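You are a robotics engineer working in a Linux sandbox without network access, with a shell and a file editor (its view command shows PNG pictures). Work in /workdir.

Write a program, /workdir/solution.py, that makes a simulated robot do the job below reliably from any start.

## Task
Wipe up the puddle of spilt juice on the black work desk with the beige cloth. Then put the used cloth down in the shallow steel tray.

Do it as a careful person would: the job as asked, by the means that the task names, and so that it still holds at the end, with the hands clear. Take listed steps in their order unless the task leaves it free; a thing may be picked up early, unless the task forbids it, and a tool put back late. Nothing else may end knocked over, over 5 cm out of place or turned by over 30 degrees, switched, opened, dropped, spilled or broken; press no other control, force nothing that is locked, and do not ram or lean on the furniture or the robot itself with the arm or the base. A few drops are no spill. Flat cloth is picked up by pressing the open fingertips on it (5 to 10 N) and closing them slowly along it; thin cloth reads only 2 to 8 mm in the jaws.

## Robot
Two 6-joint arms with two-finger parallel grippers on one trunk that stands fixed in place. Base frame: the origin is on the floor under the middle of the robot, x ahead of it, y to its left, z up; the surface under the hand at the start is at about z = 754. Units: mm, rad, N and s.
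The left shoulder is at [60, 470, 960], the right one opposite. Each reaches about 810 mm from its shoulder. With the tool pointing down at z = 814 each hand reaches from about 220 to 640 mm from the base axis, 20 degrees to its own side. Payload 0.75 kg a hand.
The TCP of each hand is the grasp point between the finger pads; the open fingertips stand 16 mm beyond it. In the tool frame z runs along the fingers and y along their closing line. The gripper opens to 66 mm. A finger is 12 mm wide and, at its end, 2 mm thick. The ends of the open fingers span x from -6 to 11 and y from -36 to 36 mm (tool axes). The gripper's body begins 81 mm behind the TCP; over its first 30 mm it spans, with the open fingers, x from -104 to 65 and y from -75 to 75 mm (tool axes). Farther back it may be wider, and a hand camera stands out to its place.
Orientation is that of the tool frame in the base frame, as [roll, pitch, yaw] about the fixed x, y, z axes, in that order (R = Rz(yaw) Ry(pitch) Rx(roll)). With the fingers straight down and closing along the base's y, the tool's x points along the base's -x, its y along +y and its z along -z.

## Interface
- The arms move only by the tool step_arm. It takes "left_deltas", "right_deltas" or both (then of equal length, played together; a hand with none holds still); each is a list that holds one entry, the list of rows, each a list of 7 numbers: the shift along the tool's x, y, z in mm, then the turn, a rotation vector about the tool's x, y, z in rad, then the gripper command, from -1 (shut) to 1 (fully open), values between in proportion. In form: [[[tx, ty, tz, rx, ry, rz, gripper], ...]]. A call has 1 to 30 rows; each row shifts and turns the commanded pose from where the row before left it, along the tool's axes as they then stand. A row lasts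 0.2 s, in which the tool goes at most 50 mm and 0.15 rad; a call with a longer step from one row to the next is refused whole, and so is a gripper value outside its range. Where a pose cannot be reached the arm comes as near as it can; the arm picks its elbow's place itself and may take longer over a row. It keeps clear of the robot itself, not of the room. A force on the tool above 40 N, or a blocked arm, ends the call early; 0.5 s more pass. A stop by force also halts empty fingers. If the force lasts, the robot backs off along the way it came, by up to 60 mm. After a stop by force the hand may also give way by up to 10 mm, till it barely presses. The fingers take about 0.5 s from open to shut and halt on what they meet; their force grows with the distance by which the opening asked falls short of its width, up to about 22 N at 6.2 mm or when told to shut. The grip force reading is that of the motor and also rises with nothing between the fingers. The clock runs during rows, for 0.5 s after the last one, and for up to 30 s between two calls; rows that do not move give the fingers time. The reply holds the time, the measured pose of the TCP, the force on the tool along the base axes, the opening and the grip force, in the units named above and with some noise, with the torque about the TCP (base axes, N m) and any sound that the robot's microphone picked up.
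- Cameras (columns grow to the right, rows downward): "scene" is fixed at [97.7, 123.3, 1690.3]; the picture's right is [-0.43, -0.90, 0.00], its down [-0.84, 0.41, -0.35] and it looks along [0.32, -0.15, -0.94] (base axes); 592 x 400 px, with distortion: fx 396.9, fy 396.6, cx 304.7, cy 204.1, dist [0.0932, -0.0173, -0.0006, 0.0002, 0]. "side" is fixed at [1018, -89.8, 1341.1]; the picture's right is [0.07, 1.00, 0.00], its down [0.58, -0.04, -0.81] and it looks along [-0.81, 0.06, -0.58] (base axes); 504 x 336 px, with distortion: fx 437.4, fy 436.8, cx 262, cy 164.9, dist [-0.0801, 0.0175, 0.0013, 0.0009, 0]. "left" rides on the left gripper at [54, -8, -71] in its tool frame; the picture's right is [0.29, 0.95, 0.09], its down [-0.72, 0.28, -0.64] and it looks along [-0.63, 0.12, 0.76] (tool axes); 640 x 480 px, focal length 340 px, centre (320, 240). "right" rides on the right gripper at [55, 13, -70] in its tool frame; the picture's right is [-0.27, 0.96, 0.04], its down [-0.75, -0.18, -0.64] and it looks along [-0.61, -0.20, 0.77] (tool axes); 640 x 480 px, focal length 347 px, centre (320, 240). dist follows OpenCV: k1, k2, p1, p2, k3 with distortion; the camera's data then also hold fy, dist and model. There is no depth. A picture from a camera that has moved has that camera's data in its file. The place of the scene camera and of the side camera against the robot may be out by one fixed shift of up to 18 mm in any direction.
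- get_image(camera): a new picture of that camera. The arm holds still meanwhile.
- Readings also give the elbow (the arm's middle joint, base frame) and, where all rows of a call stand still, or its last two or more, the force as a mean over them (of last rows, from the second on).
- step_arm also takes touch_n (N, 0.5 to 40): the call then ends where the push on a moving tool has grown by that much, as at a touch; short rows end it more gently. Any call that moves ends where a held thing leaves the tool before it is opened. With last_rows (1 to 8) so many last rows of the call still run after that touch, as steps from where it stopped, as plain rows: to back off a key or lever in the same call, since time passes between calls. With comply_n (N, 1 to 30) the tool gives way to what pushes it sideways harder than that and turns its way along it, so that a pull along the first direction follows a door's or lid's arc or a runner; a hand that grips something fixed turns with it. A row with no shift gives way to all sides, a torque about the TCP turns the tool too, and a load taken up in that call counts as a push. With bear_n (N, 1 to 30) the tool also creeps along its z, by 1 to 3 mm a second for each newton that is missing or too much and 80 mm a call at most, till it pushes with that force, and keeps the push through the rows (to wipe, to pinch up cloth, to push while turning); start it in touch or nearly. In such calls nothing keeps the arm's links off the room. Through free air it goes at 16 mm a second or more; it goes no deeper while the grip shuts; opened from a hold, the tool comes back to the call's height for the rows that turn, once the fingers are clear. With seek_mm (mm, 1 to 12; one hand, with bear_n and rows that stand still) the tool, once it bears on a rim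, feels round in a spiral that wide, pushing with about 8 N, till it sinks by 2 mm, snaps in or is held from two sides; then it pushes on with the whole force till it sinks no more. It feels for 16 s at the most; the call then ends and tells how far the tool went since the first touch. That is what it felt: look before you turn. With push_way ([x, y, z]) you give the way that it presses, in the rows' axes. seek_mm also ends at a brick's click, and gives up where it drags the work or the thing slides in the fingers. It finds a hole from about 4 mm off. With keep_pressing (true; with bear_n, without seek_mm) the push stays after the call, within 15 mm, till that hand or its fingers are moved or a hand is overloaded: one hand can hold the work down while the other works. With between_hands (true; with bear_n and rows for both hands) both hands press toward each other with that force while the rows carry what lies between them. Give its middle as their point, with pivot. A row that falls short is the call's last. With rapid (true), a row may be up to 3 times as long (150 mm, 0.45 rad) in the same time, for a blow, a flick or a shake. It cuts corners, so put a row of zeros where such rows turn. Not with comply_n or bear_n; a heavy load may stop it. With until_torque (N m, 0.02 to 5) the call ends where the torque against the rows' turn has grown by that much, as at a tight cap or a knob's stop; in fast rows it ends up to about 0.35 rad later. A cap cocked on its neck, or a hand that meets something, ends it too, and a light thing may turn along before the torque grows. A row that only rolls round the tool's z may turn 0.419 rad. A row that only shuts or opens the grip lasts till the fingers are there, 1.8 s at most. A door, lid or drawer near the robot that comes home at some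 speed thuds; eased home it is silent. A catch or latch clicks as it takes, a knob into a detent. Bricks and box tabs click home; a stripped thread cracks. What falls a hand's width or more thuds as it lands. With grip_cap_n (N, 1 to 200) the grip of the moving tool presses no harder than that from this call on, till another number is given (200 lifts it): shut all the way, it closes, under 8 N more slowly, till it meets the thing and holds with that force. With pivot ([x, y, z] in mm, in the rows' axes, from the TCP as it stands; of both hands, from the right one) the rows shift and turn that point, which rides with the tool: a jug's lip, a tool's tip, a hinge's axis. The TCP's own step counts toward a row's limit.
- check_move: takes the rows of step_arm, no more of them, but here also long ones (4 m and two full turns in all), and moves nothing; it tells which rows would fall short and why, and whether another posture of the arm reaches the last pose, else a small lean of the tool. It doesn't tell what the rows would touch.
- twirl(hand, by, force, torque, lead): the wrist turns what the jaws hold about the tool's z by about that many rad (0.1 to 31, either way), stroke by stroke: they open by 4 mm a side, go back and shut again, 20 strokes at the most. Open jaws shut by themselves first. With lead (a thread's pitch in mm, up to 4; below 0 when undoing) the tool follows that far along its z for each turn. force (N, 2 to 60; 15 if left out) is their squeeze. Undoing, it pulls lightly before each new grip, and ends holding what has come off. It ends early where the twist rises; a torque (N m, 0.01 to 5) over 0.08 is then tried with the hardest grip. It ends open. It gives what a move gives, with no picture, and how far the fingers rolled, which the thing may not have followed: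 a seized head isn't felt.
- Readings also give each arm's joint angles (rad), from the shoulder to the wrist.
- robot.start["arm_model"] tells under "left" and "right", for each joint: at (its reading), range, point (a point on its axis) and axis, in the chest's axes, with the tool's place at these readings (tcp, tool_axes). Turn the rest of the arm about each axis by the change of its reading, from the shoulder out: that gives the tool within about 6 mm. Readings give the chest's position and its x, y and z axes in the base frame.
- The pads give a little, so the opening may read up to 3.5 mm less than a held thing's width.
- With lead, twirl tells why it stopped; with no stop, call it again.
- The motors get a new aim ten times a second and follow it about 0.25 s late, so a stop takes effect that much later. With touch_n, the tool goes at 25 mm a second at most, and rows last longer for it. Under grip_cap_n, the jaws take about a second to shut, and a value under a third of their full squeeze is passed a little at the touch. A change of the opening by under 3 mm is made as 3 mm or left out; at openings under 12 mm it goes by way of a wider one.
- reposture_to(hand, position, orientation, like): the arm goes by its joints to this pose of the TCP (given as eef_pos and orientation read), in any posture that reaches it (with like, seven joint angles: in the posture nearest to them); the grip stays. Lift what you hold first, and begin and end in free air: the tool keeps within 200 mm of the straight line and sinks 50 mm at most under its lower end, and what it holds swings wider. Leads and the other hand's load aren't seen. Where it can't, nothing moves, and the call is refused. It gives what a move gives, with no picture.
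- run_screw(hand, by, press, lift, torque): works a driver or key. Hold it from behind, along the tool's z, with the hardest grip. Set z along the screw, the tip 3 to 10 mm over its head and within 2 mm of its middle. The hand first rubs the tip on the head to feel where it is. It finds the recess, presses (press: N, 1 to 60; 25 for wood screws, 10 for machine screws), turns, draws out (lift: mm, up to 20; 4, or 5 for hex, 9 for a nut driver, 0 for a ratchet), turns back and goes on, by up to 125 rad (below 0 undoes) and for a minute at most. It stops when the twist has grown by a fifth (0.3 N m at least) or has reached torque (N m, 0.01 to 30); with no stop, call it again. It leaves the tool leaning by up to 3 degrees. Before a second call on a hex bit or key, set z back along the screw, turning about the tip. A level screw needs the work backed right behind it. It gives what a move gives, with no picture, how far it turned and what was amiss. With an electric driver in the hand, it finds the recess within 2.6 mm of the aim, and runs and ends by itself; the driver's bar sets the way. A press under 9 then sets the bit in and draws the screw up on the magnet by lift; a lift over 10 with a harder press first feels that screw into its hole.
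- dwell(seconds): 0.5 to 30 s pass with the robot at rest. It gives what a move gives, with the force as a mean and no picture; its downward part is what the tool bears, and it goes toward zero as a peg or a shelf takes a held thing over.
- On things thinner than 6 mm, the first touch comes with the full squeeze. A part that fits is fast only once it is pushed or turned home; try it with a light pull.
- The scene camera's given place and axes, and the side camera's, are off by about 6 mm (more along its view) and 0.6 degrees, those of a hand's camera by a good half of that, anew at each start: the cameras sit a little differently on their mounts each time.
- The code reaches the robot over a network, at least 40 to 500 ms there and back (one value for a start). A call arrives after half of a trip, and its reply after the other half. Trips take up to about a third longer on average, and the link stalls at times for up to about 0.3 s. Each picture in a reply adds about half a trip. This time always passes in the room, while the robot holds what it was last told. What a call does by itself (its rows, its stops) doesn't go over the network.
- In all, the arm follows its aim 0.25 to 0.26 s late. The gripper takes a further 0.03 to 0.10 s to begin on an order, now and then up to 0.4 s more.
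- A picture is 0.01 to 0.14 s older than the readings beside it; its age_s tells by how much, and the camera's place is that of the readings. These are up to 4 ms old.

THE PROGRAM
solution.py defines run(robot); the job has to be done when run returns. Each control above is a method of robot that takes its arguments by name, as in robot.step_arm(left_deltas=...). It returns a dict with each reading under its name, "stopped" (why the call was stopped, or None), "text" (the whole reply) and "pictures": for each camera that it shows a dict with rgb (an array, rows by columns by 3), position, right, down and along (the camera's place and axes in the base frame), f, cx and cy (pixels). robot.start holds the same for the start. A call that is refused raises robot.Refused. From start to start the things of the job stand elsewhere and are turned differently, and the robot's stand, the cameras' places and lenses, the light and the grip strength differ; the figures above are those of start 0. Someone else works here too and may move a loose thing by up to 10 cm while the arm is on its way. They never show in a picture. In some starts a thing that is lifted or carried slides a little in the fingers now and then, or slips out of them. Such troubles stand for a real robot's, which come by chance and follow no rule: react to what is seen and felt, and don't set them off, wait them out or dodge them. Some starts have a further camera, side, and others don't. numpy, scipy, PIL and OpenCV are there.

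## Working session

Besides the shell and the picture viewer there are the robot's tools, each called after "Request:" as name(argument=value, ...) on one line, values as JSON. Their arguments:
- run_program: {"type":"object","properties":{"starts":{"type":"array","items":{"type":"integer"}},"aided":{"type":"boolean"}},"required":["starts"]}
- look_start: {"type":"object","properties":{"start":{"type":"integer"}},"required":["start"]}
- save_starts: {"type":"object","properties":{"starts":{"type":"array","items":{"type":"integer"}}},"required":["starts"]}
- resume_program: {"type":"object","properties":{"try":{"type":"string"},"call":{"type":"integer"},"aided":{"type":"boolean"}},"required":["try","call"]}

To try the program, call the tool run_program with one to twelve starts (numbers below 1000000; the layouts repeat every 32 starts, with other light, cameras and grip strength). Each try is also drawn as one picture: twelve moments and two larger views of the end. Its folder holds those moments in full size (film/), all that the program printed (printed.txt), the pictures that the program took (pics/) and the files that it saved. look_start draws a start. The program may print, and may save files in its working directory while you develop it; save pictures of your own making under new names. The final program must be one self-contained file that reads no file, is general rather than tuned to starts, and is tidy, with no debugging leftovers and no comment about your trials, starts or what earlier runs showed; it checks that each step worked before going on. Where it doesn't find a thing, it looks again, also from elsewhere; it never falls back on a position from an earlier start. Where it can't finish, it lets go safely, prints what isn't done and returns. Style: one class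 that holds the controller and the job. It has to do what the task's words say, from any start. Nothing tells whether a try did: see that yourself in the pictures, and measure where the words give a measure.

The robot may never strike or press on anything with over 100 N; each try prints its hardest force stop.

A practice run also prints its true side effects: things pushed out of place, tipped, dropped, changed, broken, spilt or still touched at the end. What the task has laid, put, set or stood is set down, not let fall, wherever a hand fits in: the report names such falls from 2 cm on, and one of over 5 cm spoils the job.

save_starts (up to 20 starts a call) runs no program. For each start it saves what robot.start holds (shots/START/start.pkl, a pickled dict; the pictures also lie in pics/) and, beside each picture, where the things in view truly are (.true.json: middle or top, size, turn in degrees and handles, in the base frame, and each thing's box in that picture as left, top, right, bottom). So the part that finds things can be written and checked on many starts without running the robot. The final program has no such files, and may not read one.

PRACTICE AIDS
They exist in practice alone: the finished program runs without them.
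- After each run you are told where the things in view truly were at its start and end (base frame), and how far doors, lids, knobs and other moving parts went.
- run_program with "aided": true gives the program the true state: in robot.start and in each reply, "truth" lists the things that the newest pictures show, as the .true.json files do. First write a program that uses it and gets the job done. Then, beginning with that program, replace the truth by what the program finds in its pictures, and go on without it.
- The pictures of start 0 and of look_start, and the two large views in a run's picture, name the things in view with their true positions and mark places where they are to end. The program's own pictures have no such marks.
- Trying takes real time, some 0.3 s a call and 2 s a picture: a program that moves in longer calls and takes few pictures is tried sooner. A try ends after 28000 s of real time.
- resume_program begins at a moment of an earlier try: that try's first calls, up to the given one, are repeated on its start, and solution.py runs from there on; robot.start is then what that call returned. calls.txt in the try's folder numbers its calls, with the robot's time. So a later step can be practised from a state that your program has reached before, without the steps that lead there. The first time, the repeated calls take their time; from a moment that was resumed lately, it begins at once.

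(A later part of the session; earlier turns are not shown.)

```bash
cd /workdir && cat src/b_vision.py
```

```text
# ---------------------------------------------------------------- geometry

def heading(yaw):
    return np.stack([np.cos(yaw), np.sin(yaw)], axis=-1)


def axes(yaw):
    """Rows: the directions along and across something that is turned by yaw."""
    return np.array([heading(yaw), heading(yaw + np.pi / 2)])


def bearing(vector):
    return np.arctan2(vector[..., 1], vector[..., 0])


def wrap(angle, period=2 * np.pi):
    return (angle + period / 2) % period - period / 2


def at_height(xy, z):
    xy = np.asarray(xy, float)[..., :2]
    return np.concatenate([xy, np.full(xy.shape[:-1] + (1,), z)], axis=-1)


def tray_outline(tray, margin=0.0):
    signs = np.array([[1, 1], [1, 0], [1, -1], [0, -1], [-1, -1], [-1, 0], [-1, 1], [0, 1]])
    return tray["centre"] + (signs * (TRAY_HALF + margin)) @ axes(tray["yaw"])


def circle(centre, radius):
    return centre + radius * heading(np.arange(8) * np.pi / 4)


def tray_distance(tray, xy):
    """How far places lie outside the tray's rim; negative inside it."""
    return (np.abs((xy - tray["centre"]) @ axes(tray["yaw"]).T) - TRAY_HALF).max(axis=-1)


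def tool_turn(pose):
    return Rotation.from_euler("ZXY", pose[..., 3:] * [1, 1, -1]) * FINGERS_DOWN


def read_pose(readings, hand):
    turn = Rotation.from_euler("xyz", readings[hand + "_orientation"]) * FINGERS_DOWN.inv()
    return np.append(readings[hand + "_eef_pos"], turn.as_euler("ZXY") * [1, 1, -1])


def shifted(pose, along=0.0, across=0.0, up=0.0):
    """The pose moved along its yaw, across it and upward."""
    result = np.array(pose, float)
    cos, sin = np.cos(result[..., 3]), np.sin(result[..., 3])
    result[..., 0] += along * cos - across * sin
    result[..., 1] += along * sin + across * cos
    result[..., 2] += up
    return result


def distance_from(hand, place):
    return np.linalg.norm(place[..., :2] - SHOULDER[hand][:2], axis=-1)


def to_polar(hand, pose):
    """The pose as the arm has it: distance and bearing from the shoulder, and yaw against that bearing."""
    swing = bearing(pose[..., :2] - SHOULDER[hand][:2])
    result = np.array(pose, float)
    result[..., 0], result[..., 1], result[..., 3] = distance_from(hand, pose), swing, wrap(pose[..., 3] - swing)
    return result


def from_polar(hand, polar):
    result = np.array(polar, float)
    result[..., 3] += result[..., 1]
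    result[..., :2] = SHOULDER[hand][:2] + result[..., :1] * heading(result[..., 1])
    return result


def path(hand, start, end, pace):
    """The poses from start (left out) to end, one for each row, on a way that swings about the shoulder."""
    start, end = to_polar(hand, start), to_polar(hand, end)
    fine = from_polar(hand, np.linspace(start, end, 21))
    turns = tool_turn(fine)
    rows = 20 * max(np.linalg.norm(np.diff(fine[:, :3], axis=0), axis=1).max() / pace,
                    (turns[:-1].inv() * turns[1:]).magnitude().max() / 0.135)
    return from_polar(hand, np.linspace(start, end, int(rows) + 2)[1:])


def elbow_and_wrist(hand, pose):
    wrist = pose[..., :3] - HAND_LENGTH * tool_turn(pose).apply(UP)
    chord = wrist - SHOULDER[hand]
    span = np.linalg.norm(chord, axis=-1, keepdims=True)
    normal = UP - chord * chord[..., 2:] / span ** 2
    rise = np.sqrt(np.maximum(LINK ** 2 - span ** 2 / 4, 0))
    return wrist - chord / 2 + rise * normal / np.linalg.norm(normal, axis=-1, keepdims=True), wrist


def plate_distance(points):
    """Distance from the board, the room under it counted in."""
    return np.linalg.norm(points - np.clip(points, PLATE[0] * [1, 1, 0], PLATE[1]), axis=-1)


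def shift_from_board(centre, tray_yaw, ridge_yaws):
    """How far, along and across the tray, the cloth must lie off its centre so as not to touch the board."""
    away = centre - np.clip(centre, *PLATE[:, :2])
    spread = 34 + np.abs(heading(ridge_yaws - bearing(away))) @ [52, 22]
    normal = heading(bearing(away) - tray_yaw)
    way = TRAY_HALF ** 2 * normal
    return np.outer(np.maximum(spread + 14 - np.linalg.norm(away), 0), way / (way @ normal))


def finger_corners(opening, side):
    """Corners, in the tool frame, of a hull around one finger."""
    return np.array([[x, side * (opening / 2 + y), z] for z, xs, ys in FINGER for x in xs for y in ys])


def strain(hand, poses, desk, opening):
    """For each pose, how awkward it is: infinite if out of reach or too near the desk or the board."""
    turns = tool_turn(poses).as_matrix()
    elbow, wrist = elbow_and_wrist(hand, poses)
    span = np.linalg.norm(wrist - SHOULDER[hand], axis=1)
    sideways = at_height(heading(bearing(wrist - SHOULDER[hand]) + np.pi / 2), 0.0)
    bend = (np.cross(wrist - elbow, turns[:, :, 2]) * sideways).sum(axis=1) / LINK
    corners = np.vstack([HAND_HULL, finger_corners(opening, 1), finger_corners(opening, -1)])
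    hull = poses[:, None, :3] + corners @ turns.transpose(0, 2, 1)
    twist = np.abs(to_polar(hand, poses)[:, 3])
    possible = (span < 2 * LINK - 14) & (distance_from(hand, wrist) > 150) & (bend > 0.2) & (twist < 2.5) \
        & (hull[:, :len(HAND_HULL), 2].min(axis=1) > desk + 18) & (plate_distance(hull).min(axis=1) > 18)
    return np.where(possible, (np.maximum(span - 530, 0) / 35) ** 2 + 0.1 * twist ** 2, np.inf)


def poses_at(place, z, yaws, banks=(0.0,), leans=(0.0,)):
    return np.array([[*place, z, *angles] for angles in itertools.product(yaws, banks, leans)])


def arm_spheres(hand, pose, holding=False):
    """Centres and radii of spheres that together hold the arm, and the cloth if it hangs from the hand."""
    shoulder, tcp = SHOULDER[hand], pose[:3]
    elbow, wrist = elbow_and_wrist(hand, pose)
    palm, snout, one_side, other_side = tcp + tool_turn(pose).apply(
        [[40, 0, -100], [-85, 0, -100], [0, 70, -110], [0, -70, -110]])
    rods = [(shoulder - 100 * UP, shoulder, 75), (shoulder, elbow, 50), (elbow, wrist, 48),
            (wrist, tcp, 45), (palm, snout, 38), (one_side, other_side, 40)]
    if holding:
        rods.append((shifted(pose, -60, up=-35)[:3], shifted(pose, 60, up=-35)[:3], 58))
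    return np.concatenate([np.linspace(a, b, 12) for a, b, _ in rods]), np.repeat([rod[2] for rod in rods], 12)


def hidden_share(eye, places, centres, radii):
    """The share of the places that the spheres hide from the eye."""
    rays = (places - eye) / np.linalg.norm(places - eye, axis=1, keepdims=True)
    miss = ((centres - eye) ** 2).sum(axis=1) - (rays @ (centres - eye).T) ** 2
    return (miss < radii ** 2).any(axis=1).mean()


# ---------------------------------------------------------------- pictures

def project(view, points):
    """Pixels of base-frame points, and whether they fall within the picture."""
    rel = np.asarray(points, float) - view["position"]
    depth = np.maximum(rel @ view["along"], 1.0)
    x, y = rel @ view["right"] / depth, rel @ view["down"] / depth
    r2 = np.minimum(x * x + y * y, 2.0)
    if view.get("dist") is not None:
        k1, k2, p1, p2, k3 = view["dist"][:5]
        gain = 1 + r2 * (k1 + r2 * (k2 + r2 * k3))
        x, y = (x * gain + 2 * p1 * x * y + p2 * (r2 + 2 * x * x),
                y * gain + 2 * p2 * x * y + p1 * (r2 + 2 * y * y))
    u, v = view["f"] * x + view["cx"], view.get("fy", view["f"]) * y + view["cy"]
    rows, cols = view["rgb"].shape[:2]
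    inside = (depth > 1) & (r2 < 2) & (u > 1) & (u < cols - 2) & (v > 1) & (v < rows - 2)
    return np.clip(np.stack([u, v], axis=-1), -4000, 4000), inside


def to_plane(view, pixels, z):
    """Where the rays through these pixels meet the level plane at z."""
    matrix = np.array([[view["f"], 0, view["cx"]], [0, view.get("fy", view["f"]), view["cy"]], [0, 0, 1]])
    flat = cv2.undistortPoints(np.asarray(pixels, float).reshape(-1, 1, 2), matrix, view.get("dist"))[:, 0]
    rays = flat[:, :1] * view["right"] + flat[:, 1:] * view["down"] + view["along"]
    return (view["position"] + rays * (z - view["position"][2]) / np.minimum(rays[:, 2:], -0.05))[:, :2]


def turned(view, rotation_vector):
    """The view with its camera turned about the view's pivot."""
    turn = Rotation.from_rotvec(rotation_vector)
    result = dict(view, **{key: turn.apply(view[key]) for key in ("right", "down", "along")})
    result["position"] = view["pivot"] + turn.apply(view["position"] - view["pivot"])
    return result


def colour_layers(rgb):
    """Log brightness, warmth and greenness against the picture's own grey, and where it is burnt out."""
    smooth = cv2.GaussianBlur(rgb.astype(np.float32), (0, 0), 1.0)
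    red, green, blue = cv2.split(np.log(smooth + 4))
    light = np.log(cv2.GaussianBlur(rgb.astype(np.float32).mean(axis=2), (0, 0), 0.6) + 4)
    tint = np.dstack([red - blue, green - (red + blue) / 2])
    samples = tint[::4, ::4][(light[::4, ::4] > np.log(22)) & (light[::4, ::4] < np.log(170))]
    grey = np.zeros(2, np.float32)
    for width in (0.15, 0.12, 0.1, 0.1, 0.1):
        weight = np.exp(-((samples - grey) ** 2).sum(axis=1) / (2 * width ** 2))
        grey = weight @ samples / max(weight.sum(), 1e-6)
    return np.dstack([light, tint - grey, smooth.max(axis=2) > 243]).astype(np.float32)


def robot_mask(view, readings, holder):
    """The pixels of a fixed camera that the arms, their board and a held cloth may cover."""
    mask = np.zeros(view["rgb"].shape[:2], np.uint8)
    for hand in SHOULDER:
        centres, radii = arm_spheres(hand, read_pose(readings, hand), hand == holder)
        sizes = view["f"] * radii / np.maximum((centres - view["position"]) @ view["along"], 50.0)
        for (u, v), size in zip(project(view, centres)[0], sizes):
            cv2.circle(mask, (int(u), int(v)), int(size), 1, -1)
    xs, ys = np.linspace(*PLATE[:, 0], 4), np.linspace(*PLATE[:, 1], 11)
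    for i, j in itertools.product(range(len(xs) - 1), range(len(ys) - 1)):
        pixels, _ = project(view, list(itertools.product(xs[i:i + 2], ys[j:j + 2], PLATE[:, 2])))
        cv2.fillConvexPoly(mask, cv2.convexHull(pixels.astype(np.int32)), 1)
    return mask


def finger_mask(view, tcp, rotation, opening):
    """The pixels of a hand camera that the hand's own fingers may cover."""
    mask = np.zeros(view["rgb"].shape[:2], np.uint8)
    for side in (-1, 1):
        pixels, _ = project(view, tcp + finger_corners(opening, side) @ rotation.T)
        cv2.fillConvexPoly(mask, cv2.convexHull(pixels.astype(np.int32)), 1)
    return mask


def make_view(camera, picture, readings, holder=None):
    """A picture with its colour layers and a mask that tells where the robot is in the way."""
    view = dict(picture, rgb=np.asarray(picture["rgb"]), on_hand=camera in SHOULDER)
    for key in ("position", "right", "down", "along", "dist"):
        if view.get(key) is not None:
            view[key] = np.array(view[key], float)
    if view["on_hand"]:
        view["pivot"] = np.array(readings[camera + "_eef_pos"], float)
        rotation = Rotation.from_euler("xyz", readings[camera + "_orientation"]).as_matrix()
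        hidden = finger_mask(view, view["pivot"], rotation, readings[camera + "_grip_width"])
    else:
        view["pivot"] = view["position"]
        hidden = robot_mask(view, readings, holder)
    view["layers"] = colour_layers(view["rgb"])
    view["hidden"] = hidden
    return view


def without(view, places, z):
    """The view with these places of the plane z counted as hidden."""
    mask = np.zeros_like(view["hidden"])
    pixels, inside = project(view, at_height(places, z))
    mask[tuple(np.round(pixels[inside]).astype(int).T[::-1])] = 1
    return dict(view, hidden=view["hidden"] | cv2.dilate(mask, disc(2)))


def sample(view, grid, z):
    """The colour layers at a 2-D array of places on the plane z, and which of them are in sight."""
    pixels, inside = project(view, at_height(grid, z))
    pixels = pixels.astype(np.float32)
    layers = cv2.remap(view["layers"], pixels, None, cv2.INTER_LINEAR, borderMode=cv2.BORDER_REPLICATE)
    return layers, inside & (cv2.remap(view["hidden"], pixels, None, cv2.INTER_NEAREST) == 0)


def make_grid(low, high, cell):
    return np.stack(np.meshgrid(np.arange(low[0], high[0], cell), np.arange(low[1], high[1], cell),
                                indexing="ij"), axis=-1)


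def within_range(xy, limit=900.0):
    """Places near enough to an arm to be part of the job."""
    return (np.hypot(xy[..., 0] - SHOULDER["left"][0], np.abs(xy[..., 1]) - SHOULDER["left"][1]) < limit) \
        & (xy[..., 0] > -250)


def top_view(view, z, cell, near=None, radius=260.0):
    """The picture redrawn from above: the places, their colour layers and which are in sight."""
    if near is None:
        coarse = make_grid((-250, -1400), (1000, 1400), 25.0)
        useful = sample(view, coarse, z)[1] & within_range(coarse)
        if view["on_hand"]:
            useful &= np.linalg.norm(coarse - view["position"][:2], axis=-1) < 2 * (view["position"][2] - z)
        places = coarse[useful] if useful.any() else coarse[0, :1]
        grid = make_grid(places.min(axis=0) - 100, places.max(axis=0) + 100, cell)
    else:
        grid = make_grid(near - radius, near + radius, cell)
    return (grid, *sample(view, grid, z))


def disc(radius):
    size = 2 * int(round(radius)) + 1
    return cv2.getStructuringElement(cv2.MORPH_ELLIPSE, (size, size))


def blobs(mask, cell, smallest, largest, border=30.0):
    """Each patch of the mask within these areas: a window around it, and the filled patch in that window."""
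    count, labels, stats, _ = cv2.connectedComponentsWithStats(mask.astype(np.uint8), connectivity=4)
    pad = int(border / cell)
    for label in range(1, count):
        left, top, width, height, cells = stats[label]
        if smallest <= cells * cell ** 2 <= largest:
            window = np.s_[max(top - pad, 0):top + height + pad, max(left - pad, 0):left + width + pad]
            yield window, ndimage.binary_fill_holes(labels[window] == label)


def signed_distance(patch, cell):
    """Distance from the patch's edge: positive outside, negative inside."""
    patch = patch.astype(np.uint8)
    return cell * (cv2.distanceTransform(1 - patch, cv2.DIST_L2, 3) - cv2.distanceTransform(patch, cv2.DIST_L2, 3))


def best_of(found):
    return max(found, key=lambda thing: thing["score"], default=None)


# ---------------------------------------------------------------- finding the things

def find_puddle(view, z, near):
    """A strongly coloured, roundish patch with dark bare desk all around it; the nearer, the likelier."""
    cell = 2.5
    grid, layers, seen = top_view(view, z, cell, near, 560.0)
    mask = cv2.morphologyEx((layers[..., 1] > 0.42).astype(np.uint8), cv2.MORPH_OPEN, disc(2))
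    mask = cv2.morphologyEx(mask, cv2.MORPH_CLOSE, disc(3))
    found = []
    for window, patch in blobs(mask, cell, 500, 14000):
        light, warmth = layers[window][..., 0], layers[window][..., 1]
        distance = signed_distance(patch, cell)
        ring = (distance > 7) & (distance < 25)
        places = grid[window][patch]
        centre, radius = cv2.minEnclosingCircle(places.astype(np.float32))
        roundness = len(places) * cell ** 2 / (np.pi * radius ** 2)
        bare = np.mean(warmth[ring] < 0.25)
        contrast = np.median(light[patch]) - np.median(light[ring])
        in_picture = project(view, at_height(grid[window][distance < 6], z))[1].all()
        if in_picture and within_range(np.array(centre), 830) and roundness > 0.35 and bare > 0.8 \
                and contrast > -0.45 and seen[window][patch].mean() > 0.6:
            score = roundness + bare + min(np.median(warmth[patch]), 0.9) + min(len(places) * cell ** 2 / 2000, 1) \
                - np.percentile(light[ring], 90) + np.percentile(light[ring], 50) - np.linalg.norm(centre - near) / 400
            found.append({"centre": np.array(centre), "radius": radius, "score": score})
    return best_of(found)


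def cloth_patches(view, z, near, tray=None):
    """Bright, faintly warm patches of the cloth's size; if a tray is given, outside that."""
    cell = 2.5
    grid, layers, seen = top_view(view, z, cell, near)
    light, warmth, _, burnt = cv2.split(cv2.GaussianBlur(layers, (0, 0), 1.0))
    warmth = np.where(burnt > 0.3, np.maximum(warmth, 0.1), warmth)
    likeness = light + 3.5 * np.clip(warmth, -0.1, 0.15) - 2.0 * np.clip(warmth - 0.45, 0, 0.2)
    allowed = project(view, at_height(grid, z))[1]
    if tray is not None:
        allowed &= tray_distance(tray, grid) > 3
    found = []
    for level in np.arange(4.3, 6.0, 0.12):
        mask = cv2.morphologyEx(((likeness > level) & allowed).astype(np.uint8), cv2.MORPH_CLOSE, disc(1))
        for window, patch in blobs(cv2.morphologyEx(mask, cv2.MORPH_OPEN, disc(6)), cell, 7000, 60000):
            distance = signed_distance(patch, cell)
            ring, hem = (distance > 3) & (distance < 11), (distance < -3) & (distance > -11)
            open_ring = ring & seen[window]
            places = grid[window][patch]
            area = len(places) * cell ** 2
            if open_ring.sum() < (0.4 if area > 19000 else 0.74) * ring.sum():
                continue
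            middle, sides, degrees = cv2.minAreaRect(places.astype(np.float32))
            tint = np.median(warmth[window][patch])
            edge = np.percentile(likeness[window][hem], 12) - np.percentile(likeness[window][open_ring], 88)
            warmer = tint - np.percentile(warmth[window][open_ring], 35)
            if not within_range(np.array(middle), 850) or edge < 0.15 or warmer < 0.05 or tint > 0.5:
                continue
            score = min(edge, 0.6) + 0.3 * edge + 5 * min(warmer, 0.15) + area / max(sides[0] * sides[1], 1) \
                - abs(np.log(area / 22000))
            found.append({"centre": places.mean(axis=0), "shape": places - places.mean(axis=0), "width": min(sides),
                          "yaw": np.radians(degrees) + (0 if sides[0] > sides[1] else np.pi / 2), "score": score})
    return found


def find_flat_cloth(view, z, tray):
    return best_of([patch for patch in cloth_patches(view, z + FLAT_CLOTH, None, tray)
                    if patch["score"] > 1.6 and patch["width"] > 115])


def find_cloth_near(view, z, tray, place):
    """The cloth in any shape, on the desk or on the tray, near the place where it last was."""
    found = cloth_patches(view, z + BUNCHED_CLOTH, place, tray)
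    for patch in cloth_patches(view, z + BUNCHED_CLOTH, place):
        if tray_distance(tray, patch["centre"]) < 20:
            found.append(dict(patch, score=patch["score"] - 0.2))   # it may be no more than the tray's glare
    for patch in found:
        patch["score"] -= np.linalg.norm(patch["centre"] - place) / 150
    return best_of([patch for patch in found if patch["score"] > 0.6])


def tray_guesses(view, z, near=None):
    """Likely (centre, yaw) of the tray: rectangles of its size that are brighter inside along every side."""
    cell = 3.5
    grid, layers, seen = top_view(view, z + TRAY_RIM, cell, near)
    light = layers[..., 0]
    size = int(np.hypot(*light.shape))
    middle = (light.shape[1] / 2, light.shape[0] / 2)
    half = np.round(TRAY_HALF / cell).astype(int)
    slack = 5 if view["on_hand"] else 3
    guesses = []
    for degrees in range(0, 180, 5):
        matrix = cv2.getRotationMatrix2D(middle, degrees, 1.0)
        matrix[:, 2] += size / 2 - np.array(middle)
        image = cv2.warpAffine(light, matrix, (size, size), borderMode=cv2.BORDER_REPLICATE)
        clear = cv2.warpAffine(seen.astype(np.uint8), matrix, (size, size), flags=cv2.INTER_NEAREST) > 0
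        sides = []
        for axis, sign in itertools.product((0, 1), (1, -1)):
            step = np.clip((np.roll(image, sign, axis) - np.roll(image, -2 * sign, axis)) / 0.45, -0.3, 1)
            length = int(1.7 * half[1 - axis]) | 1
            step = cv2.blur(np.where(clear, step, np.float32(0.3)), (length, 1) if axis == 0 else (1, length))
            step = cv2.dilate(step, np.ones((slack, 1) if axis == 0 else (1, slack), np.uint8))
            sides.append(np.roll(step, -sign * half[axis], axis))
        score = sum(sides) / 4 + np.minimum.reduce(sides)
        back = cv2.invertAffineTransform(matrix)
        for _ in range(3):
            _, value, _, (col, row) = cv2.minMaxLoc(score)
            cv2.circle(score, (col, row), int(70 / cell), -1.0, -1)
            guesses.append((value, grid[0, 0] + cell * (back @ [col, row, 1])[::-1], bearing(back[::-1, 1])))
    chosen = []
    for value, centre, yaw in sorted(guesses, key=lambda guess: -guess[0]):
        if value > 0.65 and all(np.linalg.norm(centre - other) > 40 for other, _ in chosen):
            chosen.append((centre, yaw))
    return chosen[:5]


def rim_line(view, tray, axis, sign, reach, outward):
    """Two pixels on a thin, bright, grey line near one side of the tray, and its contrast; None if hidden.

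    outward is how much an outer line is preferred to an inner one.
    """
    normal, tangent = sign * axes(tray["yaw"])[axis], axes(tray["yaw"])[1 - axis]
    along = np.arange(14 - TRAY_HALF[1 - axis], TRAY_HALF[1 - axis] - 13, 2.0)
    across = np.arange(-reach, reach + 13, 0.25)
    gap, band = (9, 43) if view["on_hand"] else (21, 31)
    count = len(across) - gap - band
    best = None
    for slope in np.linspace(-1, 1, 29) * min(reach / 100, 0.14):
        line = tray["centre"] + along[:, None] * (tangent + slope * normal) + TRAY_HALF[axis] * normal
        layers, seen = sample(view, line[:, None] + across[:, None] * normal, tray["z"])
        clear = seen[:, :count] & seen[:, gap + 8:][:, :count]
        rows = clear.sum(axis=0)
        if rows[np.abs(across[:count]) < reach / 2].min() < 10:
            continue
        outside = cv2.dilate(layers[..., 0] * seen, np.ones((1, band), np.uint8))[:, gap + band // 2:][:, :count]
        step = (layers[:, :count, 0] - 2 * np.maximum(layers[:, :count, 1] - 0.15, 0) - outside) * clear
        contrast = step.sum(axis=0) / np.maximum(rows, 10)
        support = np.clip(step, -0.1, 0.25).sum(axis=0) / np.maximum(rows, 10)
        merit = support * (1 + outward * across[:count]) + 0.04 * contrast
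        peaks = np.flatnonzero((contrast == ndimage.maximum_filter1d(contrast, 17)) & (rows > 0))
        for peak in peaks:
            if best is None or merit[peak] > best[0]:
                best = merit[peak], line[clear[:, peak]][[0, -1]] + across[peak] * normal, contrast[peak]
    return None if best is None else (project(view, at_height(best[1], tray["z"]))[0], best[2])


def fit_tray(view, z, centre, yaw, outward):
    """Fit the rim.  Seen from a hand, its perspective also gives its height and the hand's true tilt."""
    spread = np.array([15.0, 0.04, 0.04, 1e-4] if view["on_hand"] else [0.01, 1e-5, 1e-5, 0.02])
    state = np.array([*centre, yaw, 0.0, 0.0, 0.0, 0.0])

    def unpack(state):
        return {"centre": state[:2], "yaw": state[2], "z": z + TRAY_RIM + state[3], "tilt": np.append(state[4:6], 0)}

    def misfit(state, lines):
        tray = unpack(state)
        level = turned(view, tray["tilt"])
        errors = [(to_plane(level, pixels, tray["z"]) - tray["centre"]) @ axes(tray["yaw"])[axis] * sign
                  - TRAY_HALF[axis] * (1 + state[6]) for (axis, sign), (pixels, _) in lines.items()]
        return np.concatenate([*errors, 0.4 * state[3:] / spread])

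    for reach in (26.0, 10.0, 3.0) if view["on_hand"] else (9.0, 5.0):
        tray = unpack(state)
        lines = {side: rim_line(turned(view, tray["tilt"]), tray, *side, reach, outward)
                 for side in itertools.product((0, 1), (1, -1))}
        lines = {side: line for side, line in lines.items() if line is not None}
        if len(lines) < 3:
            return None
        state = least_squares(misfit, state, args=(lines,), x_scale=[1, 1, 0.01, *spread]).x
    tray = unpack(state)
    local = make_grid(-TRAY_HALF - 24, TRAY_HALF + 24, 2.0)
    layers, seen = sample(turned(view, tray["tilt"]), tray["centre"] + local @ axes(tray["yaw"]), tray["z"])
    beyond = (np.abs(local) - TRAY_HALF).max(axis=-1)
    floor, around = seen & (beyond < -12), seen & (beyond > 8)
    if floor.sum() < 200 or around.sum() < 200:
        return None
    brighter, warmer = (np.median(layers[floor], axis=0) - np.median(layers[around], axis=0))[:2]
    contrast = min(line[1] for line in lines.values())
    error = np.abs(misfit(state, lines)).max()
    tray["score"] = min(contrast, 0.6) + min(brighter, 0.6) + 0.3 * (len(lines) == 4) - 0.15 * error
    return tray if contrast > 0.12 and brighter > -0.1 and warmer < 0.2 and error < 3 else None


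def find_tray(view, z, before=None):
    """The tray.  If it was seen before, only that neighbourhood is searched, and a fainter rim will do there."""
    if before is None:
        guesses = tray_guesses(view, z)
    else:
        guesses = [(before["centre"], before["yaw"])] + tray_guesses(view, z, before["centre"])
    found = []
    for (centre, yaw), outward in itertools.product(guesses, (0.014,) if view["on_hand"] else (0.014, 0.0)):
        tray = fit_tray(view, z, centre, yaw, outward)
        if tray is not None:
            if before is not None and np.linalg.norm(tray["centre"] - before["centre"]) < 40 \
                    and abs(wrap(tray["yaw"] - before["yaw"], np.pi)) < 0.2:
                tray["score"] += 0.4
            found.append(tray)
    return best_of([tray for tray in found if tray["score"] > 0.95 and within_range(tray["centre"])])


def tray_moved(tray, before, now):
    """Whether, from one view to the next, the rim has left its place or sharp edges have come up around it."""
    cell = 2.0
    (grid, old, seen_before), (_, new, seen_now) = (
        top_view(view, DESK_GUESS + TRAY_RIM, cell, tray["centre"], 200.0) for view in (before, now))
    old, new = (layers[..., 0] - cv2.erode(layers[..., 0], disc(3)) for layers in (old, new))
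    distance = tray_distance(tray, grid)
    gone = (old > 0.45) & (cv2.dilate(new, disc(1)) < 0.3 * old) & (np.abs(distance) < 4)
    come = (new > 0.45) & (cv2.dilate(old, disc(1)) < 0.4 * new) & (distance > 6) & (distance < 100)
    watched = ndimage.binary_erosion(seen_before & seen_now, disc(3))
    return ((gone | come) & watched).sum() * cell ** 2 > 400


def find_stain(view, z, puddle, bare):
    """Juice that is left around the puddle's place, as a warm tint; its radius is 0 if the desk is clean."""
    cell = 2.5
    grid, layers, seen = top_view(view, z, cell, puddle["centre"], 150.0)
    offsets = grid - puddle["centre"]
    distance = np.linalg.norm(offsets, axis=-1) - puddle["radius"]
    usable = seen & (ndimage.binary_erosion(seen, disc(6), border_value=1) | (distance < 15)) \
        & (bare(grid) | (distance < 35))
    inner, outer = usable & (distance < 60), usable & (distance > 40) & (distance < 100)
    if seen[distance < 15].mean() < 0.8 or outer.sum() < 500:
        return None
    weight = usable[..., None].astype(np.float32)
    smooth = cv2.GaussianBlur(layers * weight, (0, 0), 3.0) / (cv2.GaussianBlur(weight, (0, 0), 3.0)[..., None] + 1e-6)
    lighting = np.dstack([np.ones_like(distance), offsets, smooth[..., 0]])
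    tint = smooth[..., 1] - lighting @ np.linalg.lstsq(lighting[outer], smooth[outer, 1], rcond=None)[0]
    stained = inner & (tint > max(0.035, 5 * np.median(np.abs(tint[outer]))))
    if stained.sum() * cell ** 2 < 200:
        return {"centre": puddle["centre"], "radius": 0.0}
    centre, radius = cv2.minEnclosingCircle(grid[stained].astype(np.float32))
    return {"centre": np.array(centre), "radius": radius}


def cloth_slide(view, z, places):
    """How far the cloth under a hand lies from these places of the plane z; None if no cloth shows there."""
    cell, margin = 5.0, 22
    grid, layers, seen = top_view(view, z, cell, places.mean(axis=0))
    expected = np.zeros(seen.shape, np.float32)
    expected[tuple(np.clip(np.round((places - grid[0, 0]) / cell).astype(int), 0, min(seen.shape) - 1).T)] = 1
    distance = signed_distance(expected, cell)
    core, around = seen & (distance < -15), seen & (distance > 10) & (distance < 80)
    if core.sum() < 20 or around.sum() < 20:
        return None
    light, warmth = np.moveaxis((layers - np.median(layers[core], axis=0))[..., :2], -1, 0)
    alike = (warmth > -0.08) & (warmth < 0.25) & (light > -0.7)
    if np.mean((warmth[around] < -0.08) | (light[around] < -0.7)) < 0.4:
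        return None
    votes = np.where(seen, 2 * alike - 1, 0).astype(np.float32)
    fit = cv2.matchTemplate(votes, expected[margin:-margin, margin:-margin], cv2.TM_CCORR)
    slides = make_grid((-margin, -margin), (margin + 1, margin + 1), 1) * cell
    return slides.reshape(-1, 2)[(fit - 0.3 * np.linalg.norm(slides, axis=-1)).argmax()]


def bare_desk(view, z, puddle):
    """A function that tells which places are free desk, dark and plain like that around the puddle."""
    cell = 5.0
    grid, layers, seen = top_view(view, z, cell, puddle["centre"], 600.0)
    light, warmth = layers[..., 0], cv2.GaussianBlur(layers[..., 1], (0, 0), 1.0)
    distance = np.linalg.norm(grid - puddle["centre"], axis=-1) - puddle["radius"]
    around = (distance > 10) & (distance < 50)
    taken = (light > np.median(light[around]) + 0.55) | (warmth > np.median(warmth[around]) + 0.12)
    free = (seen & (cv2.dilate(taken.astype(np.uint8), disc(2)) == 0)) | (distance < 25)

    def is_free(places):
        index = np.clip(np.round((places - grid[0, 0]) / cell).astype(int), 0, min(free.shape) - 1)
        return free[index[..., 0], index[..., 1]]

    return is_free
```

```bash
cd /workdir && cat src/c_job.py | head -420
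```

```text
# ---------------------------------------------------------------- the robot at work

class SpillWiper:
    """Drives both arms, and does the job with them."""

    def __init__(self, robot):
        self.robot = robot
        self.readings = robot.start
        self.fixed_cameras = ["scene"] + ["side"] * ("side" in robot.start["pictures"])
        self.aim = {hand: read_pose(robot.start, hand) for hand in SHOULDER}
        self.jaws = {hand: OPEN for hand in SHOULDER}
        self.holder = None          # the hand that holds the cloth
        self.grip = np.array([[0.0, 0.0, 32.0], [-1.0, 0.0, 0.0]])  # its middle and its ridge, in the tool frame
        self.desk = DESK_GUESS
        self.ties = {}              # for a thing: hand, place on the map, the hand's reading of it less that place
        self.doubted = []           # places from which a thing has seemed to be gone
        self.puddle = self.stain = self.cloth = self.cloth_place = self.tray = self.bare = None
        self.misses = self.wipes = self.placings = 0
        self.bunched = self.clean = self.in_tray = False

    # ---- moving

    def rows(self, hand, poses):
        """The rows that take the hand's aim through these poses."""
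        chain = np.vstack([self.aim[hand], poses])
        turns = tool_turn(chain)
        back = turns[:-1].inv()
        self.aim[hand] = chain[-1]
        return np.column_stack([back.apply(np.diff(chain[:, :3], axis=0)), (back * turns[1:]).as_rotvec(),
                                np.full(len(poses), self.jaws[hand])])

    def holds_cloth(self, hand):
        return self.readings[hand + "_grip_width"] > 1.5

    def note_release(self):
        """Note that the cloth is out of the fingers, and where on the map it left them."""
        hand, self.holder = self.holder, None
        pose = read_pose(self.readings, hand)
        self.cloth_place = pose[:2] + tool_turn(pose).apply(self.grip[0])[:2] - self.offset(hand, pose[:2])

    def send(self, rows):
        """Play each hand's rows; False if they were cut short or the cloth has left the fingers."""
        for first in range(0, max(map(len, rows.values())), 30):
            self.readings = self.robot.step_arm(
                **{hand + "_deltas": [own[first:first + 30].tolist()] for hand, own in rows.items()})
            lost = self.holder is not None and not self.holds_cloth(self.holder)
            if lost:
                print("The cloth has slipped out of the fingers.")
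                self.note_release()
            if self.readings["stopped"] or lost:
                self.aim.update({hand: read_pose(self.readings, hand) for hand in rows})
                return False
        for hand in rows:
            reached = read_pose(self.readings, hand)
            if np.linalg.norm(reached[:3] - self.aim[hand][:3]) > 45:
                self.aim[hand] = reached
        return True

    def move(self, hand, *poses, pace=SLOW):
        """Go through the poses; False if the cloth was lost on the way."""
        holder = self.holder
        way = np.vstack([path(hand, start, end, pace) for start, end in zip((self.aim[hand], *poses), poses)])
        for _ in range(3):
            if self.send({hand: self.rows(hand, way)}):
                return True
            if self.holder != holder:
                return False
            ahead = min(np.linalg.norm(way[:, :3] - self.aim[hand][:3], axis=1).argmin() + 1, len(way) - 1)
            way = np.vstack([path(hand, self.aim[hand], way[ahead], SLOW / 2), way[ahead + 1:]])
        raise RuntimeError(f"the {hand} arm was stopped: {self.readings['stopped']}")

    def aloft(self, pose):
        return shifted(pose, up=max(self.desk + CARRY_HEIGHT - pose[2], 0))

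    def rise(self, hand):
        pose = self.aloft(self.aim[hand])
        return pose[2] < self.aim[hand][2] + 25 or self.move(hand, pose, pace=SLOW + 5)

    def travel(self, hand, pose):
        """Bring the hand over the pose, high enough to clear all that lies on the desk."""
        return self.rise(hand) and self.move(hand, self.aloft(pose), pace=STEADY if hand == self.holder else FAST)

    def descend(self, hand, pose):
        """Come down to the pose; the last stretch makes up for what the soft joints fall short by."""
        if not self.move(hand, shifted(pose, up=25), pace=SLOW + 5):
            return False
        lag = read_pose(self.readings, hand) - self.aim[hand]
        return self.move(hand, pose - np.append(lag[:3], wrap(lag[3:])).clip(-20, 20), pace=10.0)

    def lower(self, hand, pose):
        return self.travel(hand, pose) and self.descend(hand, pose)

    def press(self, hand, force):
        """Go on down in small steps till the desk pushes back with about that force."""
        step = np.clip(5.0 * (distance_from(hand, self.aim[hand]) / 500) ** 2, 2.5, 6.0)
        friction = self.readings[hand + "_wrist_force"][2]
        free_lag = self.readings[hand + "_eef_pos"][2] - self.aim[hand][2]
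        for _ in range(30):
            if not self.move(hand, shifted(self.aim[hand], up=-step)):
                return False
            height, push = self.readings[hand + "_eef_pos"][2], self.readings[hand + "_wrist_force"][2] - friction
            give = height - self.aim[hand][2] - free_lag
            if give > (2 + force / 3.5) * step or (give > step / 2 and push > force):
                return True
            if height < self.desk - 15:
                break
        raise RuntimeError(f"the {hand} hand felt no desk under it")

    def work_jaws(self, hand, opening, steps):
        rows = np.zeros((steps + 1, 7))
        rows[:, 6] = np.append(np.linspace(self.jaws[hand], opening, steps + 1)[1:], opening)
        self.jaws[hand] = opening
        self.send({hand: rows})

    def park(self, swing=0.0):
        """Draw the empty hands in, high up by their shoulders; swing turns the arms toward each other."""
        ways = {}
        for hand, shoulder in SHOULDER.items():
            pose = from_polar(hand, [220.0, -np.sign(shoulder[1]) * swing, 1020.0, 0.0, 0.0, 0.0])
            if hand != self.holder and np.linalg.norm(pose[:3] - self.aim[hand][:3]) > 30:
                self.rise(hand)
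                self.jaws[hand] = OPEN
                ways[hand] = path(hand, self.aim[hand], pose, FAST)
        if ways:
            length = max(map(len, ways.values()))
            self.send({hand: self.rows(hand, np.pad(way, ((0, length - len(way)), (0, 0)), "edge"))
                       for hand, way in ways.items()})

    def strain(self, hand, poses):
        return strain(hand, poses, self.desk, 14.0 if hand == self.holder else 66.0)

    def choose(self, hand, poses, cost, purpose):
        cost = cost + self.strain(hand, poses)
        if not np.isfinite(cost).any():
            raise RuntimeError(f"the {hand} hand has no pose to {purpose}")
        return poses[cost.argmin()]

    # ---- seeing

    def look(self, camera):
        return make_view(camera, self.robot.get_image(camera=camera)["pictures"][camera], self.readings, self.holder)

    def offset(self, hand, place):
        """What to add to a place on the map to get the hand's reading of it."""
        total, weights = np.zeros(2), 1 / 12.0 ** 2
        for owner, where, offset in self.ties.values():
            weight = 1 / (3.0 ** 2 + (0.015 * np.linalg.norm(place - where)) ** 2 + 6.0 ** 2 * (owner != hand))
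            total, weights = total + weight * offset, weights + weight
        return total / weights

    def for_hand(self, hand, place):
        return place + self.offset(hand, place)

    def viewpoints(self):
        """Offers one camera after another for a search, and moves the empty hands between them."""
        for swing in (0.0, 1.7):
            self.park(swing)
            yield from self.fixed_cameras
        for swing in (1.3, 0.6, -0.1, -0.8):
            self.park(swing)
            yield from (hand for hand in SHOULDER if hand != self.holder)

    def search(self, find, *clues):
        """Look for a thing with find(view, z, *clues) till it is seen, and give it as it lies on the map."""
        for camera in self.viewpoints():
            on_hand = camera in SHOULDER
            thing = find(self.look(camera), self.desk if on_hand else DESK_GUESS, *clues)
            if thing is not None:
                thing["centre"] = thing["centre"] - on_hand * self.offset(camera, thing["centre"])
                break
        self.park()
        return thing

    def locate(self, name, find, *clues):
        thing = self.search(find, *clues)
        if thing is None:
            raise RuntimeError(f"the {name} is nowhere to be seen")
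        return thing

    def note_tray(self, tray):
        """Take a new sighting of the tray; if it has been moved, the close look at it no longer counts."""
        if np.linalg.norm(tray["centre"] - self.tray["centre"]) > 8:
            self.ties.pop("tray", None)
        self.tray = tray

    def worth_a_look(self, thing):
        """Whether to look for a thing that seems to be gone: not if it was found right there the last time."""
        new = all(np.linalg.norm(thing["centre"] - place) > 8 for place in self.doubted)
        self.doubted.append(thing["centre"])
        return new

    def crowding(self, hand, poses, half):
        """For each pose, the share of the rectangle around it that isn't free desk."""
        local = np.array(list(itertools.product(np.linspace(-1, 1, 9), repeat=2))) * half
        places = (poses[:, :2] - self.offset(hand, self.puddle["centre"]))[:, None] \
            + local[:, :1] * heading(poses[:, 3:4]) + local[:, 1:] * heading(poses[:, 3:4] + np.pi / 2)
        return (~self.bare(places) | (tray_distance(self.tray, places) < 15)).mean(axis=1)

    def stand_aside(self, places):
        """Hold the cloth over free desk where the arm hides the fewest of these places from the scene camera."""
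        hand, eye = self.holder, np.array(self.robot.start["pictures"]["scene"]["position"])
        now = to_polar(hand, self.aloft(self.aim[hand]))
        poses = from_polar(hand, [[distance, now[1] + swing, *now[2:4], 0.0, min(now[5], 0.3)]
                                  for distance in range(260, 620, 40) for swing in np.arange(-1.4, 1.5, 0.14)])
        hidden = [hidden_share(eye, at_height(places, DESK_GUESS), *arm_spheres(hand, pose, True)) for pose in poses]
        others = arm_spheres(OTHER[hand], self.aim[OTHER[hand]])[0]
        gap = np.linalg.norm(poses[:, None, :2] - others[:, :2], axis=-1).min(axis=1)
        cost = 20 * np.array(hidden) + 4 * self.crowding(hand, poses, CLOTH_HALF) \
            + np.linalg.norm(poses[:, :2] - self.aim[hand][:2], axis=1) / 300 \
            + np.where((gap < 260) | (plate_distance(poses[:, :3] - 70 * UP) < 90), np.inf, 0)
        return self.travel(hand, self.choose(hand, poses, cost, "stand aside"))

    def hand_for(self, place, preferred):
        near = distance_from(preferred, place) < max(EASY_REACH, distance_from(OTHER[preferred], place))
        return preferred if near else OTHER[preferred]

    def inspect(self, name, hand, place, poses, cost, find, clue):
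        """Look at a thing of the map from close by, and keep where the hand's camera places it."""
        for higher in (poses, shifted(poses, up=60)):
            if np.isfinite(self.strain(hand, higher)).any():
                self.lower(hand, self.choose(hand, higher, cost, "look"))
                seen = find(self.look(hand), self.desk, clue)
                if seen is not None and np.linalg.norm(seen["centre"] - self.for_hand(hand, place)) < 42:
                    self.ties[name] = hand, place, seen["centre"] - place
                    return seen
        return None

    def survey(self):
        """Make the map, then check the tray and the puddle from close by with the hands that will work there."""
        self.tray = self.locate("tray", find_tray)
        self.cloth = self.locate("cloth", find_flat_cloth, self.tray)
        self.puddle = self.stain = self.locate("puddle", find_puddle, (self.tray["centre"] + self.cloth["centre"]) / 2)
        self.bare = bare_desk(self.look("scene"), DESK_GUESS, self.puddle)
        wiper = self.hand_for(self.puddle["centre"], self.picker())
        placer = self.hand_for(self.tray["centre"], wiper)

        poses, cost = self.tray_poses(placer)
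        rim = self.inspect("tray", placer, self.tray["centre"], shifted(poses, -32, up=50), cost, find_tray, self.tray)
        if rim is not None:
            self.desk = np.clip(rim["z"] - TRAY_RIM, DESK_GUESS - 12, DESK_GUESS + 15)
        if placer != wiper:
            self.park()

        place = self.for_hand(wiper, self.puddle["centre"])
        poses = poses_at(place, self.desk + 65, np.arange(-3.1, 3.1, 0.2), leans=np.arange(0.0, 0.8, 0.05))
        self.inspect("puddle", wiper, self.puddle["centre"], shifted(poses, -30), (poses[:, 5] / 0.3) ** 2,
                     find_puddle, place)

    # ---- the steps of the job

    def done_wiping(self):
        return self.wipes >= (FEWEST_WIPES if self.clean else MOST_WIPES)

    def goal(self):
        """Where the cloth is needed next."""
        return (self.tray if self.done_wiping() else self.puddle)["centre"]

    def picker(self):
        """The hand to take the cloth: the one that needs it next, if that one gets to it."""
        return self.hand_for(self.cloth["centre"], min(SHOULDER, key=lambda hand: distance_from(hand, self.goal())))

    def pinch_pose(self, hand, cloth):
        """The pose over the cloth's middle that will fold it along its length, with the tray's rim left out."""
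        middle = self.for_hand(hand, cloth["centre"])
        poses = poses_at(middle, self.desk + PINCH_HEIGHT, cloth["yaw"] + np.radians(np.arange(0, 360, 5)),
                         leans=np.arange(0.0, 0.8, 0.07))
        poses = np.vstack([shifted(poses, along, across) for along in (0, 20, -10, -20, -30, -45)
                           for across in (0, -10, 10, -25, 25)])
        askew = poses[:, 3] - cloth["yaw"]
        rim = [tray_distance(self.tray, shifted(poses, across=across)[:, :2] - middle + cloth["centre"])
               for across in (-40, 0, 40)]
        cost = (wrap(askew, np.pi / 2) / 0.25) ** 2 + (8 if self.bunched else 1.5) * np.sin(askew) ** 2 \
            + (poses[:, 5] / 0.35) ** 2 + (np.linalg.norm(poses[:, :2] - middle, axis=1) / 14) ** 2 \
            + 30 * ((np.min(rim, axis=0) < 3) & (np.max(rim, axis=0) > -3))
        return self.choose(hand, poses, cost, "pinch the cloth")

    def pick_up(self):
        """Press the open fingertips on the cloth and close them, so that it hangs from them as a narrow ridge."""
        if self.cloth is None:
            self.cloth = self.locate("cloth", find_cloth_near, self.tray, self.cloth_place)
        hand, cloth = self.picker(), self.cloth
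        self.cloth, self.cloth_place = None, cloth["centre"]
        middle, pose = self.for_hand(hand, cloth["centre"]), self.pinch_pose(hand, cloth)
        height, tolerance, hang = (BUNCHED_CLOTH + 8, 42, 8) if self.bunched else (FLAT_CLOTH, 28, 32)
        self.lower(hand, shifted(pose, up=70))
        slide = cloth_slide(self.look(hand), self.desk + height, middle + cloth["shape"])
        if (slide is None or np.linalg.norm(slide) > tolerance) and self.worth_a_look(cloth):
            return
        self.descend(hand, shifted(pose, up=25))
        self.press(hand, 10.0 if self.misses else 7.0)
        touch = self.readings[hand + "_eef_pos"][2]
        self.work_jaws(hand, SHUT, 8)
        if self.holds_cloth(hand):
            if not self.bunched:
                self.desk = np.clip(touch - PINCH_HEIGHT, self.desk - 12, self.desk + 12)
            self.holder, self.bunched = hand, True
            self.grip = tool_turn(pose).inv().apply([at_height(0.9 * (middle - pose[:2]), -hang),
                                                     at_height(heading(pose[3]), 0.0)])
        self.rise(hand)
        self.misses += self.holder is None

    def wipe(self):
        """Rub the cloth to and fro over the juice, then look whether any is left."""
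        self.note_tray(find_tray(self.look("scene"), DESK_GUESS, self.tray) or self.tray)
        hand = self.holder
        middle = self.for_hand(hand, (self.puddle["centre"] + self.stain["centre"]) / 2)
        poses = poses_at(middle, self.desk + PINCH_HEIGHT, np.arange(-3.1, 3.1, 0.1), leans=np.arange(0.0, 0.8, 0.05))
        poses = np.vstack([shifted(poses, along=along) for along in np.arange(-60, 61, 15)])
        cost = (np.linalg.norm(poses[:, :2] - middle, axis=1) / 20) ** 2 + (poses[:, 5] / 0.35) ** 2 \
            + 15 * self.crowding(hand, poses, CLOTH_HALF + [0, STROKE]) \
            + sum(self.strain(hand, shifted(poses, along, across)) / 4
                  for along in (min(LANES), max(LANES)) for across in (-STROKE, STROKE))
        pose = self.choose(hand, poses, cost, "wipe")
        if not (self.lower(hand, shifted(pose, across=-STROKE, up=20)) and self.press(hand, 7.0)):
            return
        centre = shifted(self.aim[hand], across=STROKE)
        ends = [shifted(centre, lane, STROKE * (-1) ** count) for count, lane in enumerate(LANES)]
        wiped = [circle(self.puddle["centre"], radius) for radius in (30, 80, 140)]
        if self.move(hand, *ends, centre) and self.stand_aside(np.vstack([*wiped, tray_outline(self.tray, 20)])):
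            self.stain = self.search(find_stain, self.puddle, self.bare) or self.puddle
            self.clean = self.stain["radius"] == 0
            self.wipes += 1

    def let_go(self, pose):
        """Set the cloth down at the pose, open the fingers a little and draw them out of it."""
        hand = self.holder
        if not self.descend(hand, pose):
            return False
        self.note_release()
        self.work_jaws(hand, AJAR, 3)
        self.park()
        return True

    def lay_down(self, taker):
        """Lay the cloth on free desk, where the taker can pinch it."""
        hand = self.holder
        spots = make_grid(self.puddle["centre"] - 350, self.puddle["centre"] + 350, 25.0).reshape(-1, 2)
        spots = spots[self.bare(spots) & (distance_from(hand, spots) < 720)
                      & (distance_from(taker, spots) < EASY_REACH - 25)]
        if len(spots) == 0:
            raise RuntimeError("there is no free place on the desk for the cloth")
        poses = np.vstack([poses_at(self.for_hand(hand, spot), self.desk + 34,
                                    bearing(spot - SHOULDER[taker][:2]) + np.array([0, np.pi]),
                                    leans=np.arange(0.0, 0.8, 0.15)) for spot in spots])
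        cost = 30 * self.crowding(hand, poses, CLOTH_HALF + 15) + (poses[:, 5] / 0.35) ** 2 \
            + (np.maximum(distance_from(taker, poses) - 500, 0) / 60) ** 2 \
            + np.linalg.norm(poses[:, :2] - self.puddle["centre"], axis=1) / 400
        pose = self.choose(hand, poses, cost, "lay the cloth down")
        if self.travel(hand, pose):
            self.let_go(pose)

    def tray_poses(self, hand):
        """Poses that bring the held cloth to the middle of the tray; the cheap ones lay its ridge along it."""
        centre, yaw = self.for_hand(hand, self.tray["centre"]), self.tray["yaw"]
        poses = poses_at(centre, self.desk + RELEASE_HEIGHT,
                         yaw + np.add.outer([0, np.pi], np.arange(-0.6, 0.61, 0.05)).ravel(),
                         np.arange(-0.8, 0.81, 0.08), np.arange(0.0, 0.9, 0.06))
        middle, ridge = (tool_turn(poses).apply(vector) for vector in self.grip)
        shifts = shift_from_board(centre, yaw, bearing(ridge))
        poses[:, :3] += at_height(shifts @ axes(yaw), 0.0) - middle
        poses[:, 2] = np.maximum(poses[:, 2], self.desk + 38)
        cost = (wrap(bearing(ridge) - yaw, np.pi) / 0.1) ** 2 + ((10 * shifts / TRAY_HALF) ** 2).sum(axis=1) \
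            + (ridge[:, 2] / 0.35) ** 2 + (poses[:, 4] / 0.35) ** 2 + (poses[:, 5] / 0.6) ** 2
        return poses, cost

    def put_in_tray(self):
        """Set the cloth down in the tray, draw the hand away and look whether it lies there."""
        hand = self.holder
        if not self.stand_aside(tray_outline(self.tray, 30)):
            return
        self.note_tray(self.locate("tray", find_tray, self.tray))
        if self.hand_for(self.tray["centre"], hand) != hand:
            return
        before, pose = self.look("scene"), self.choose(hand, *self.tray_poses(hand), "reach the tray")
        if not self.travel(hand, pose):
            return
        if tray_moved(self.tray, before, self.look("scene")) and self.worth_a_look(self.tray):
            return
        if self.let_go(pose):
            self.check_tray(before)

    def check_tray(self, before):
        """See whether the cloth lies in the tray; if it doesn't, it is to be picked up again."""
        self.placings += 1
        self.cloth = self.locate("cloth", find_cloth_near, self.tray, self.cloth_place)
        places = self.cloth["centre"] + self.cloth["shape"]
        view = without(self.look("scene"), places, DESK_GUESS + BUNCHED_CLOTH)
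        if tray_moved(self.tray, before, view) and self.worth_a_look(self.tray):
            self.note_tray(find_tray(view, DESK_GUESS, self.tray) or self.tray)
        else:
            as_aimed = np.linalg.norm(self.cloth["centre"] - self.cloth_place) < 18
            self.in_tray = np.mean(tray_distance(self.tray, places) < 0) > (0.55 if as_aimed else 0.7)
        if not self.in_tray and self.placings == 3:
            raise RuntimeError("too much of the cloth keeps hanging over the rim")

    def do_job(self):
        self.survey()
        for _ in range(30):
            if self.holder is None:
                self.pick_up()
            elif self.hand_for(self.goal(), self.holder) != self.holder:
                self.lay_down(OTHER[self.holder])
            elif self.done_wiping():
                self.put_in_tray()
            else:
                self.wipe()
            if self.in_tray:
                return
        raise RuntimeError("too many steps had to be done over")

    def give_up(self):
        """Put the cloth down on the desk and draw the hands away."""
        try:
            if self.holder is not None:
                self.lay_down(self.holder)
            self.park()
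        except (RuntimeError, self.robot.Refused) as trouble:
            print(f"The hands stay where they are, because {trouble}.")
```

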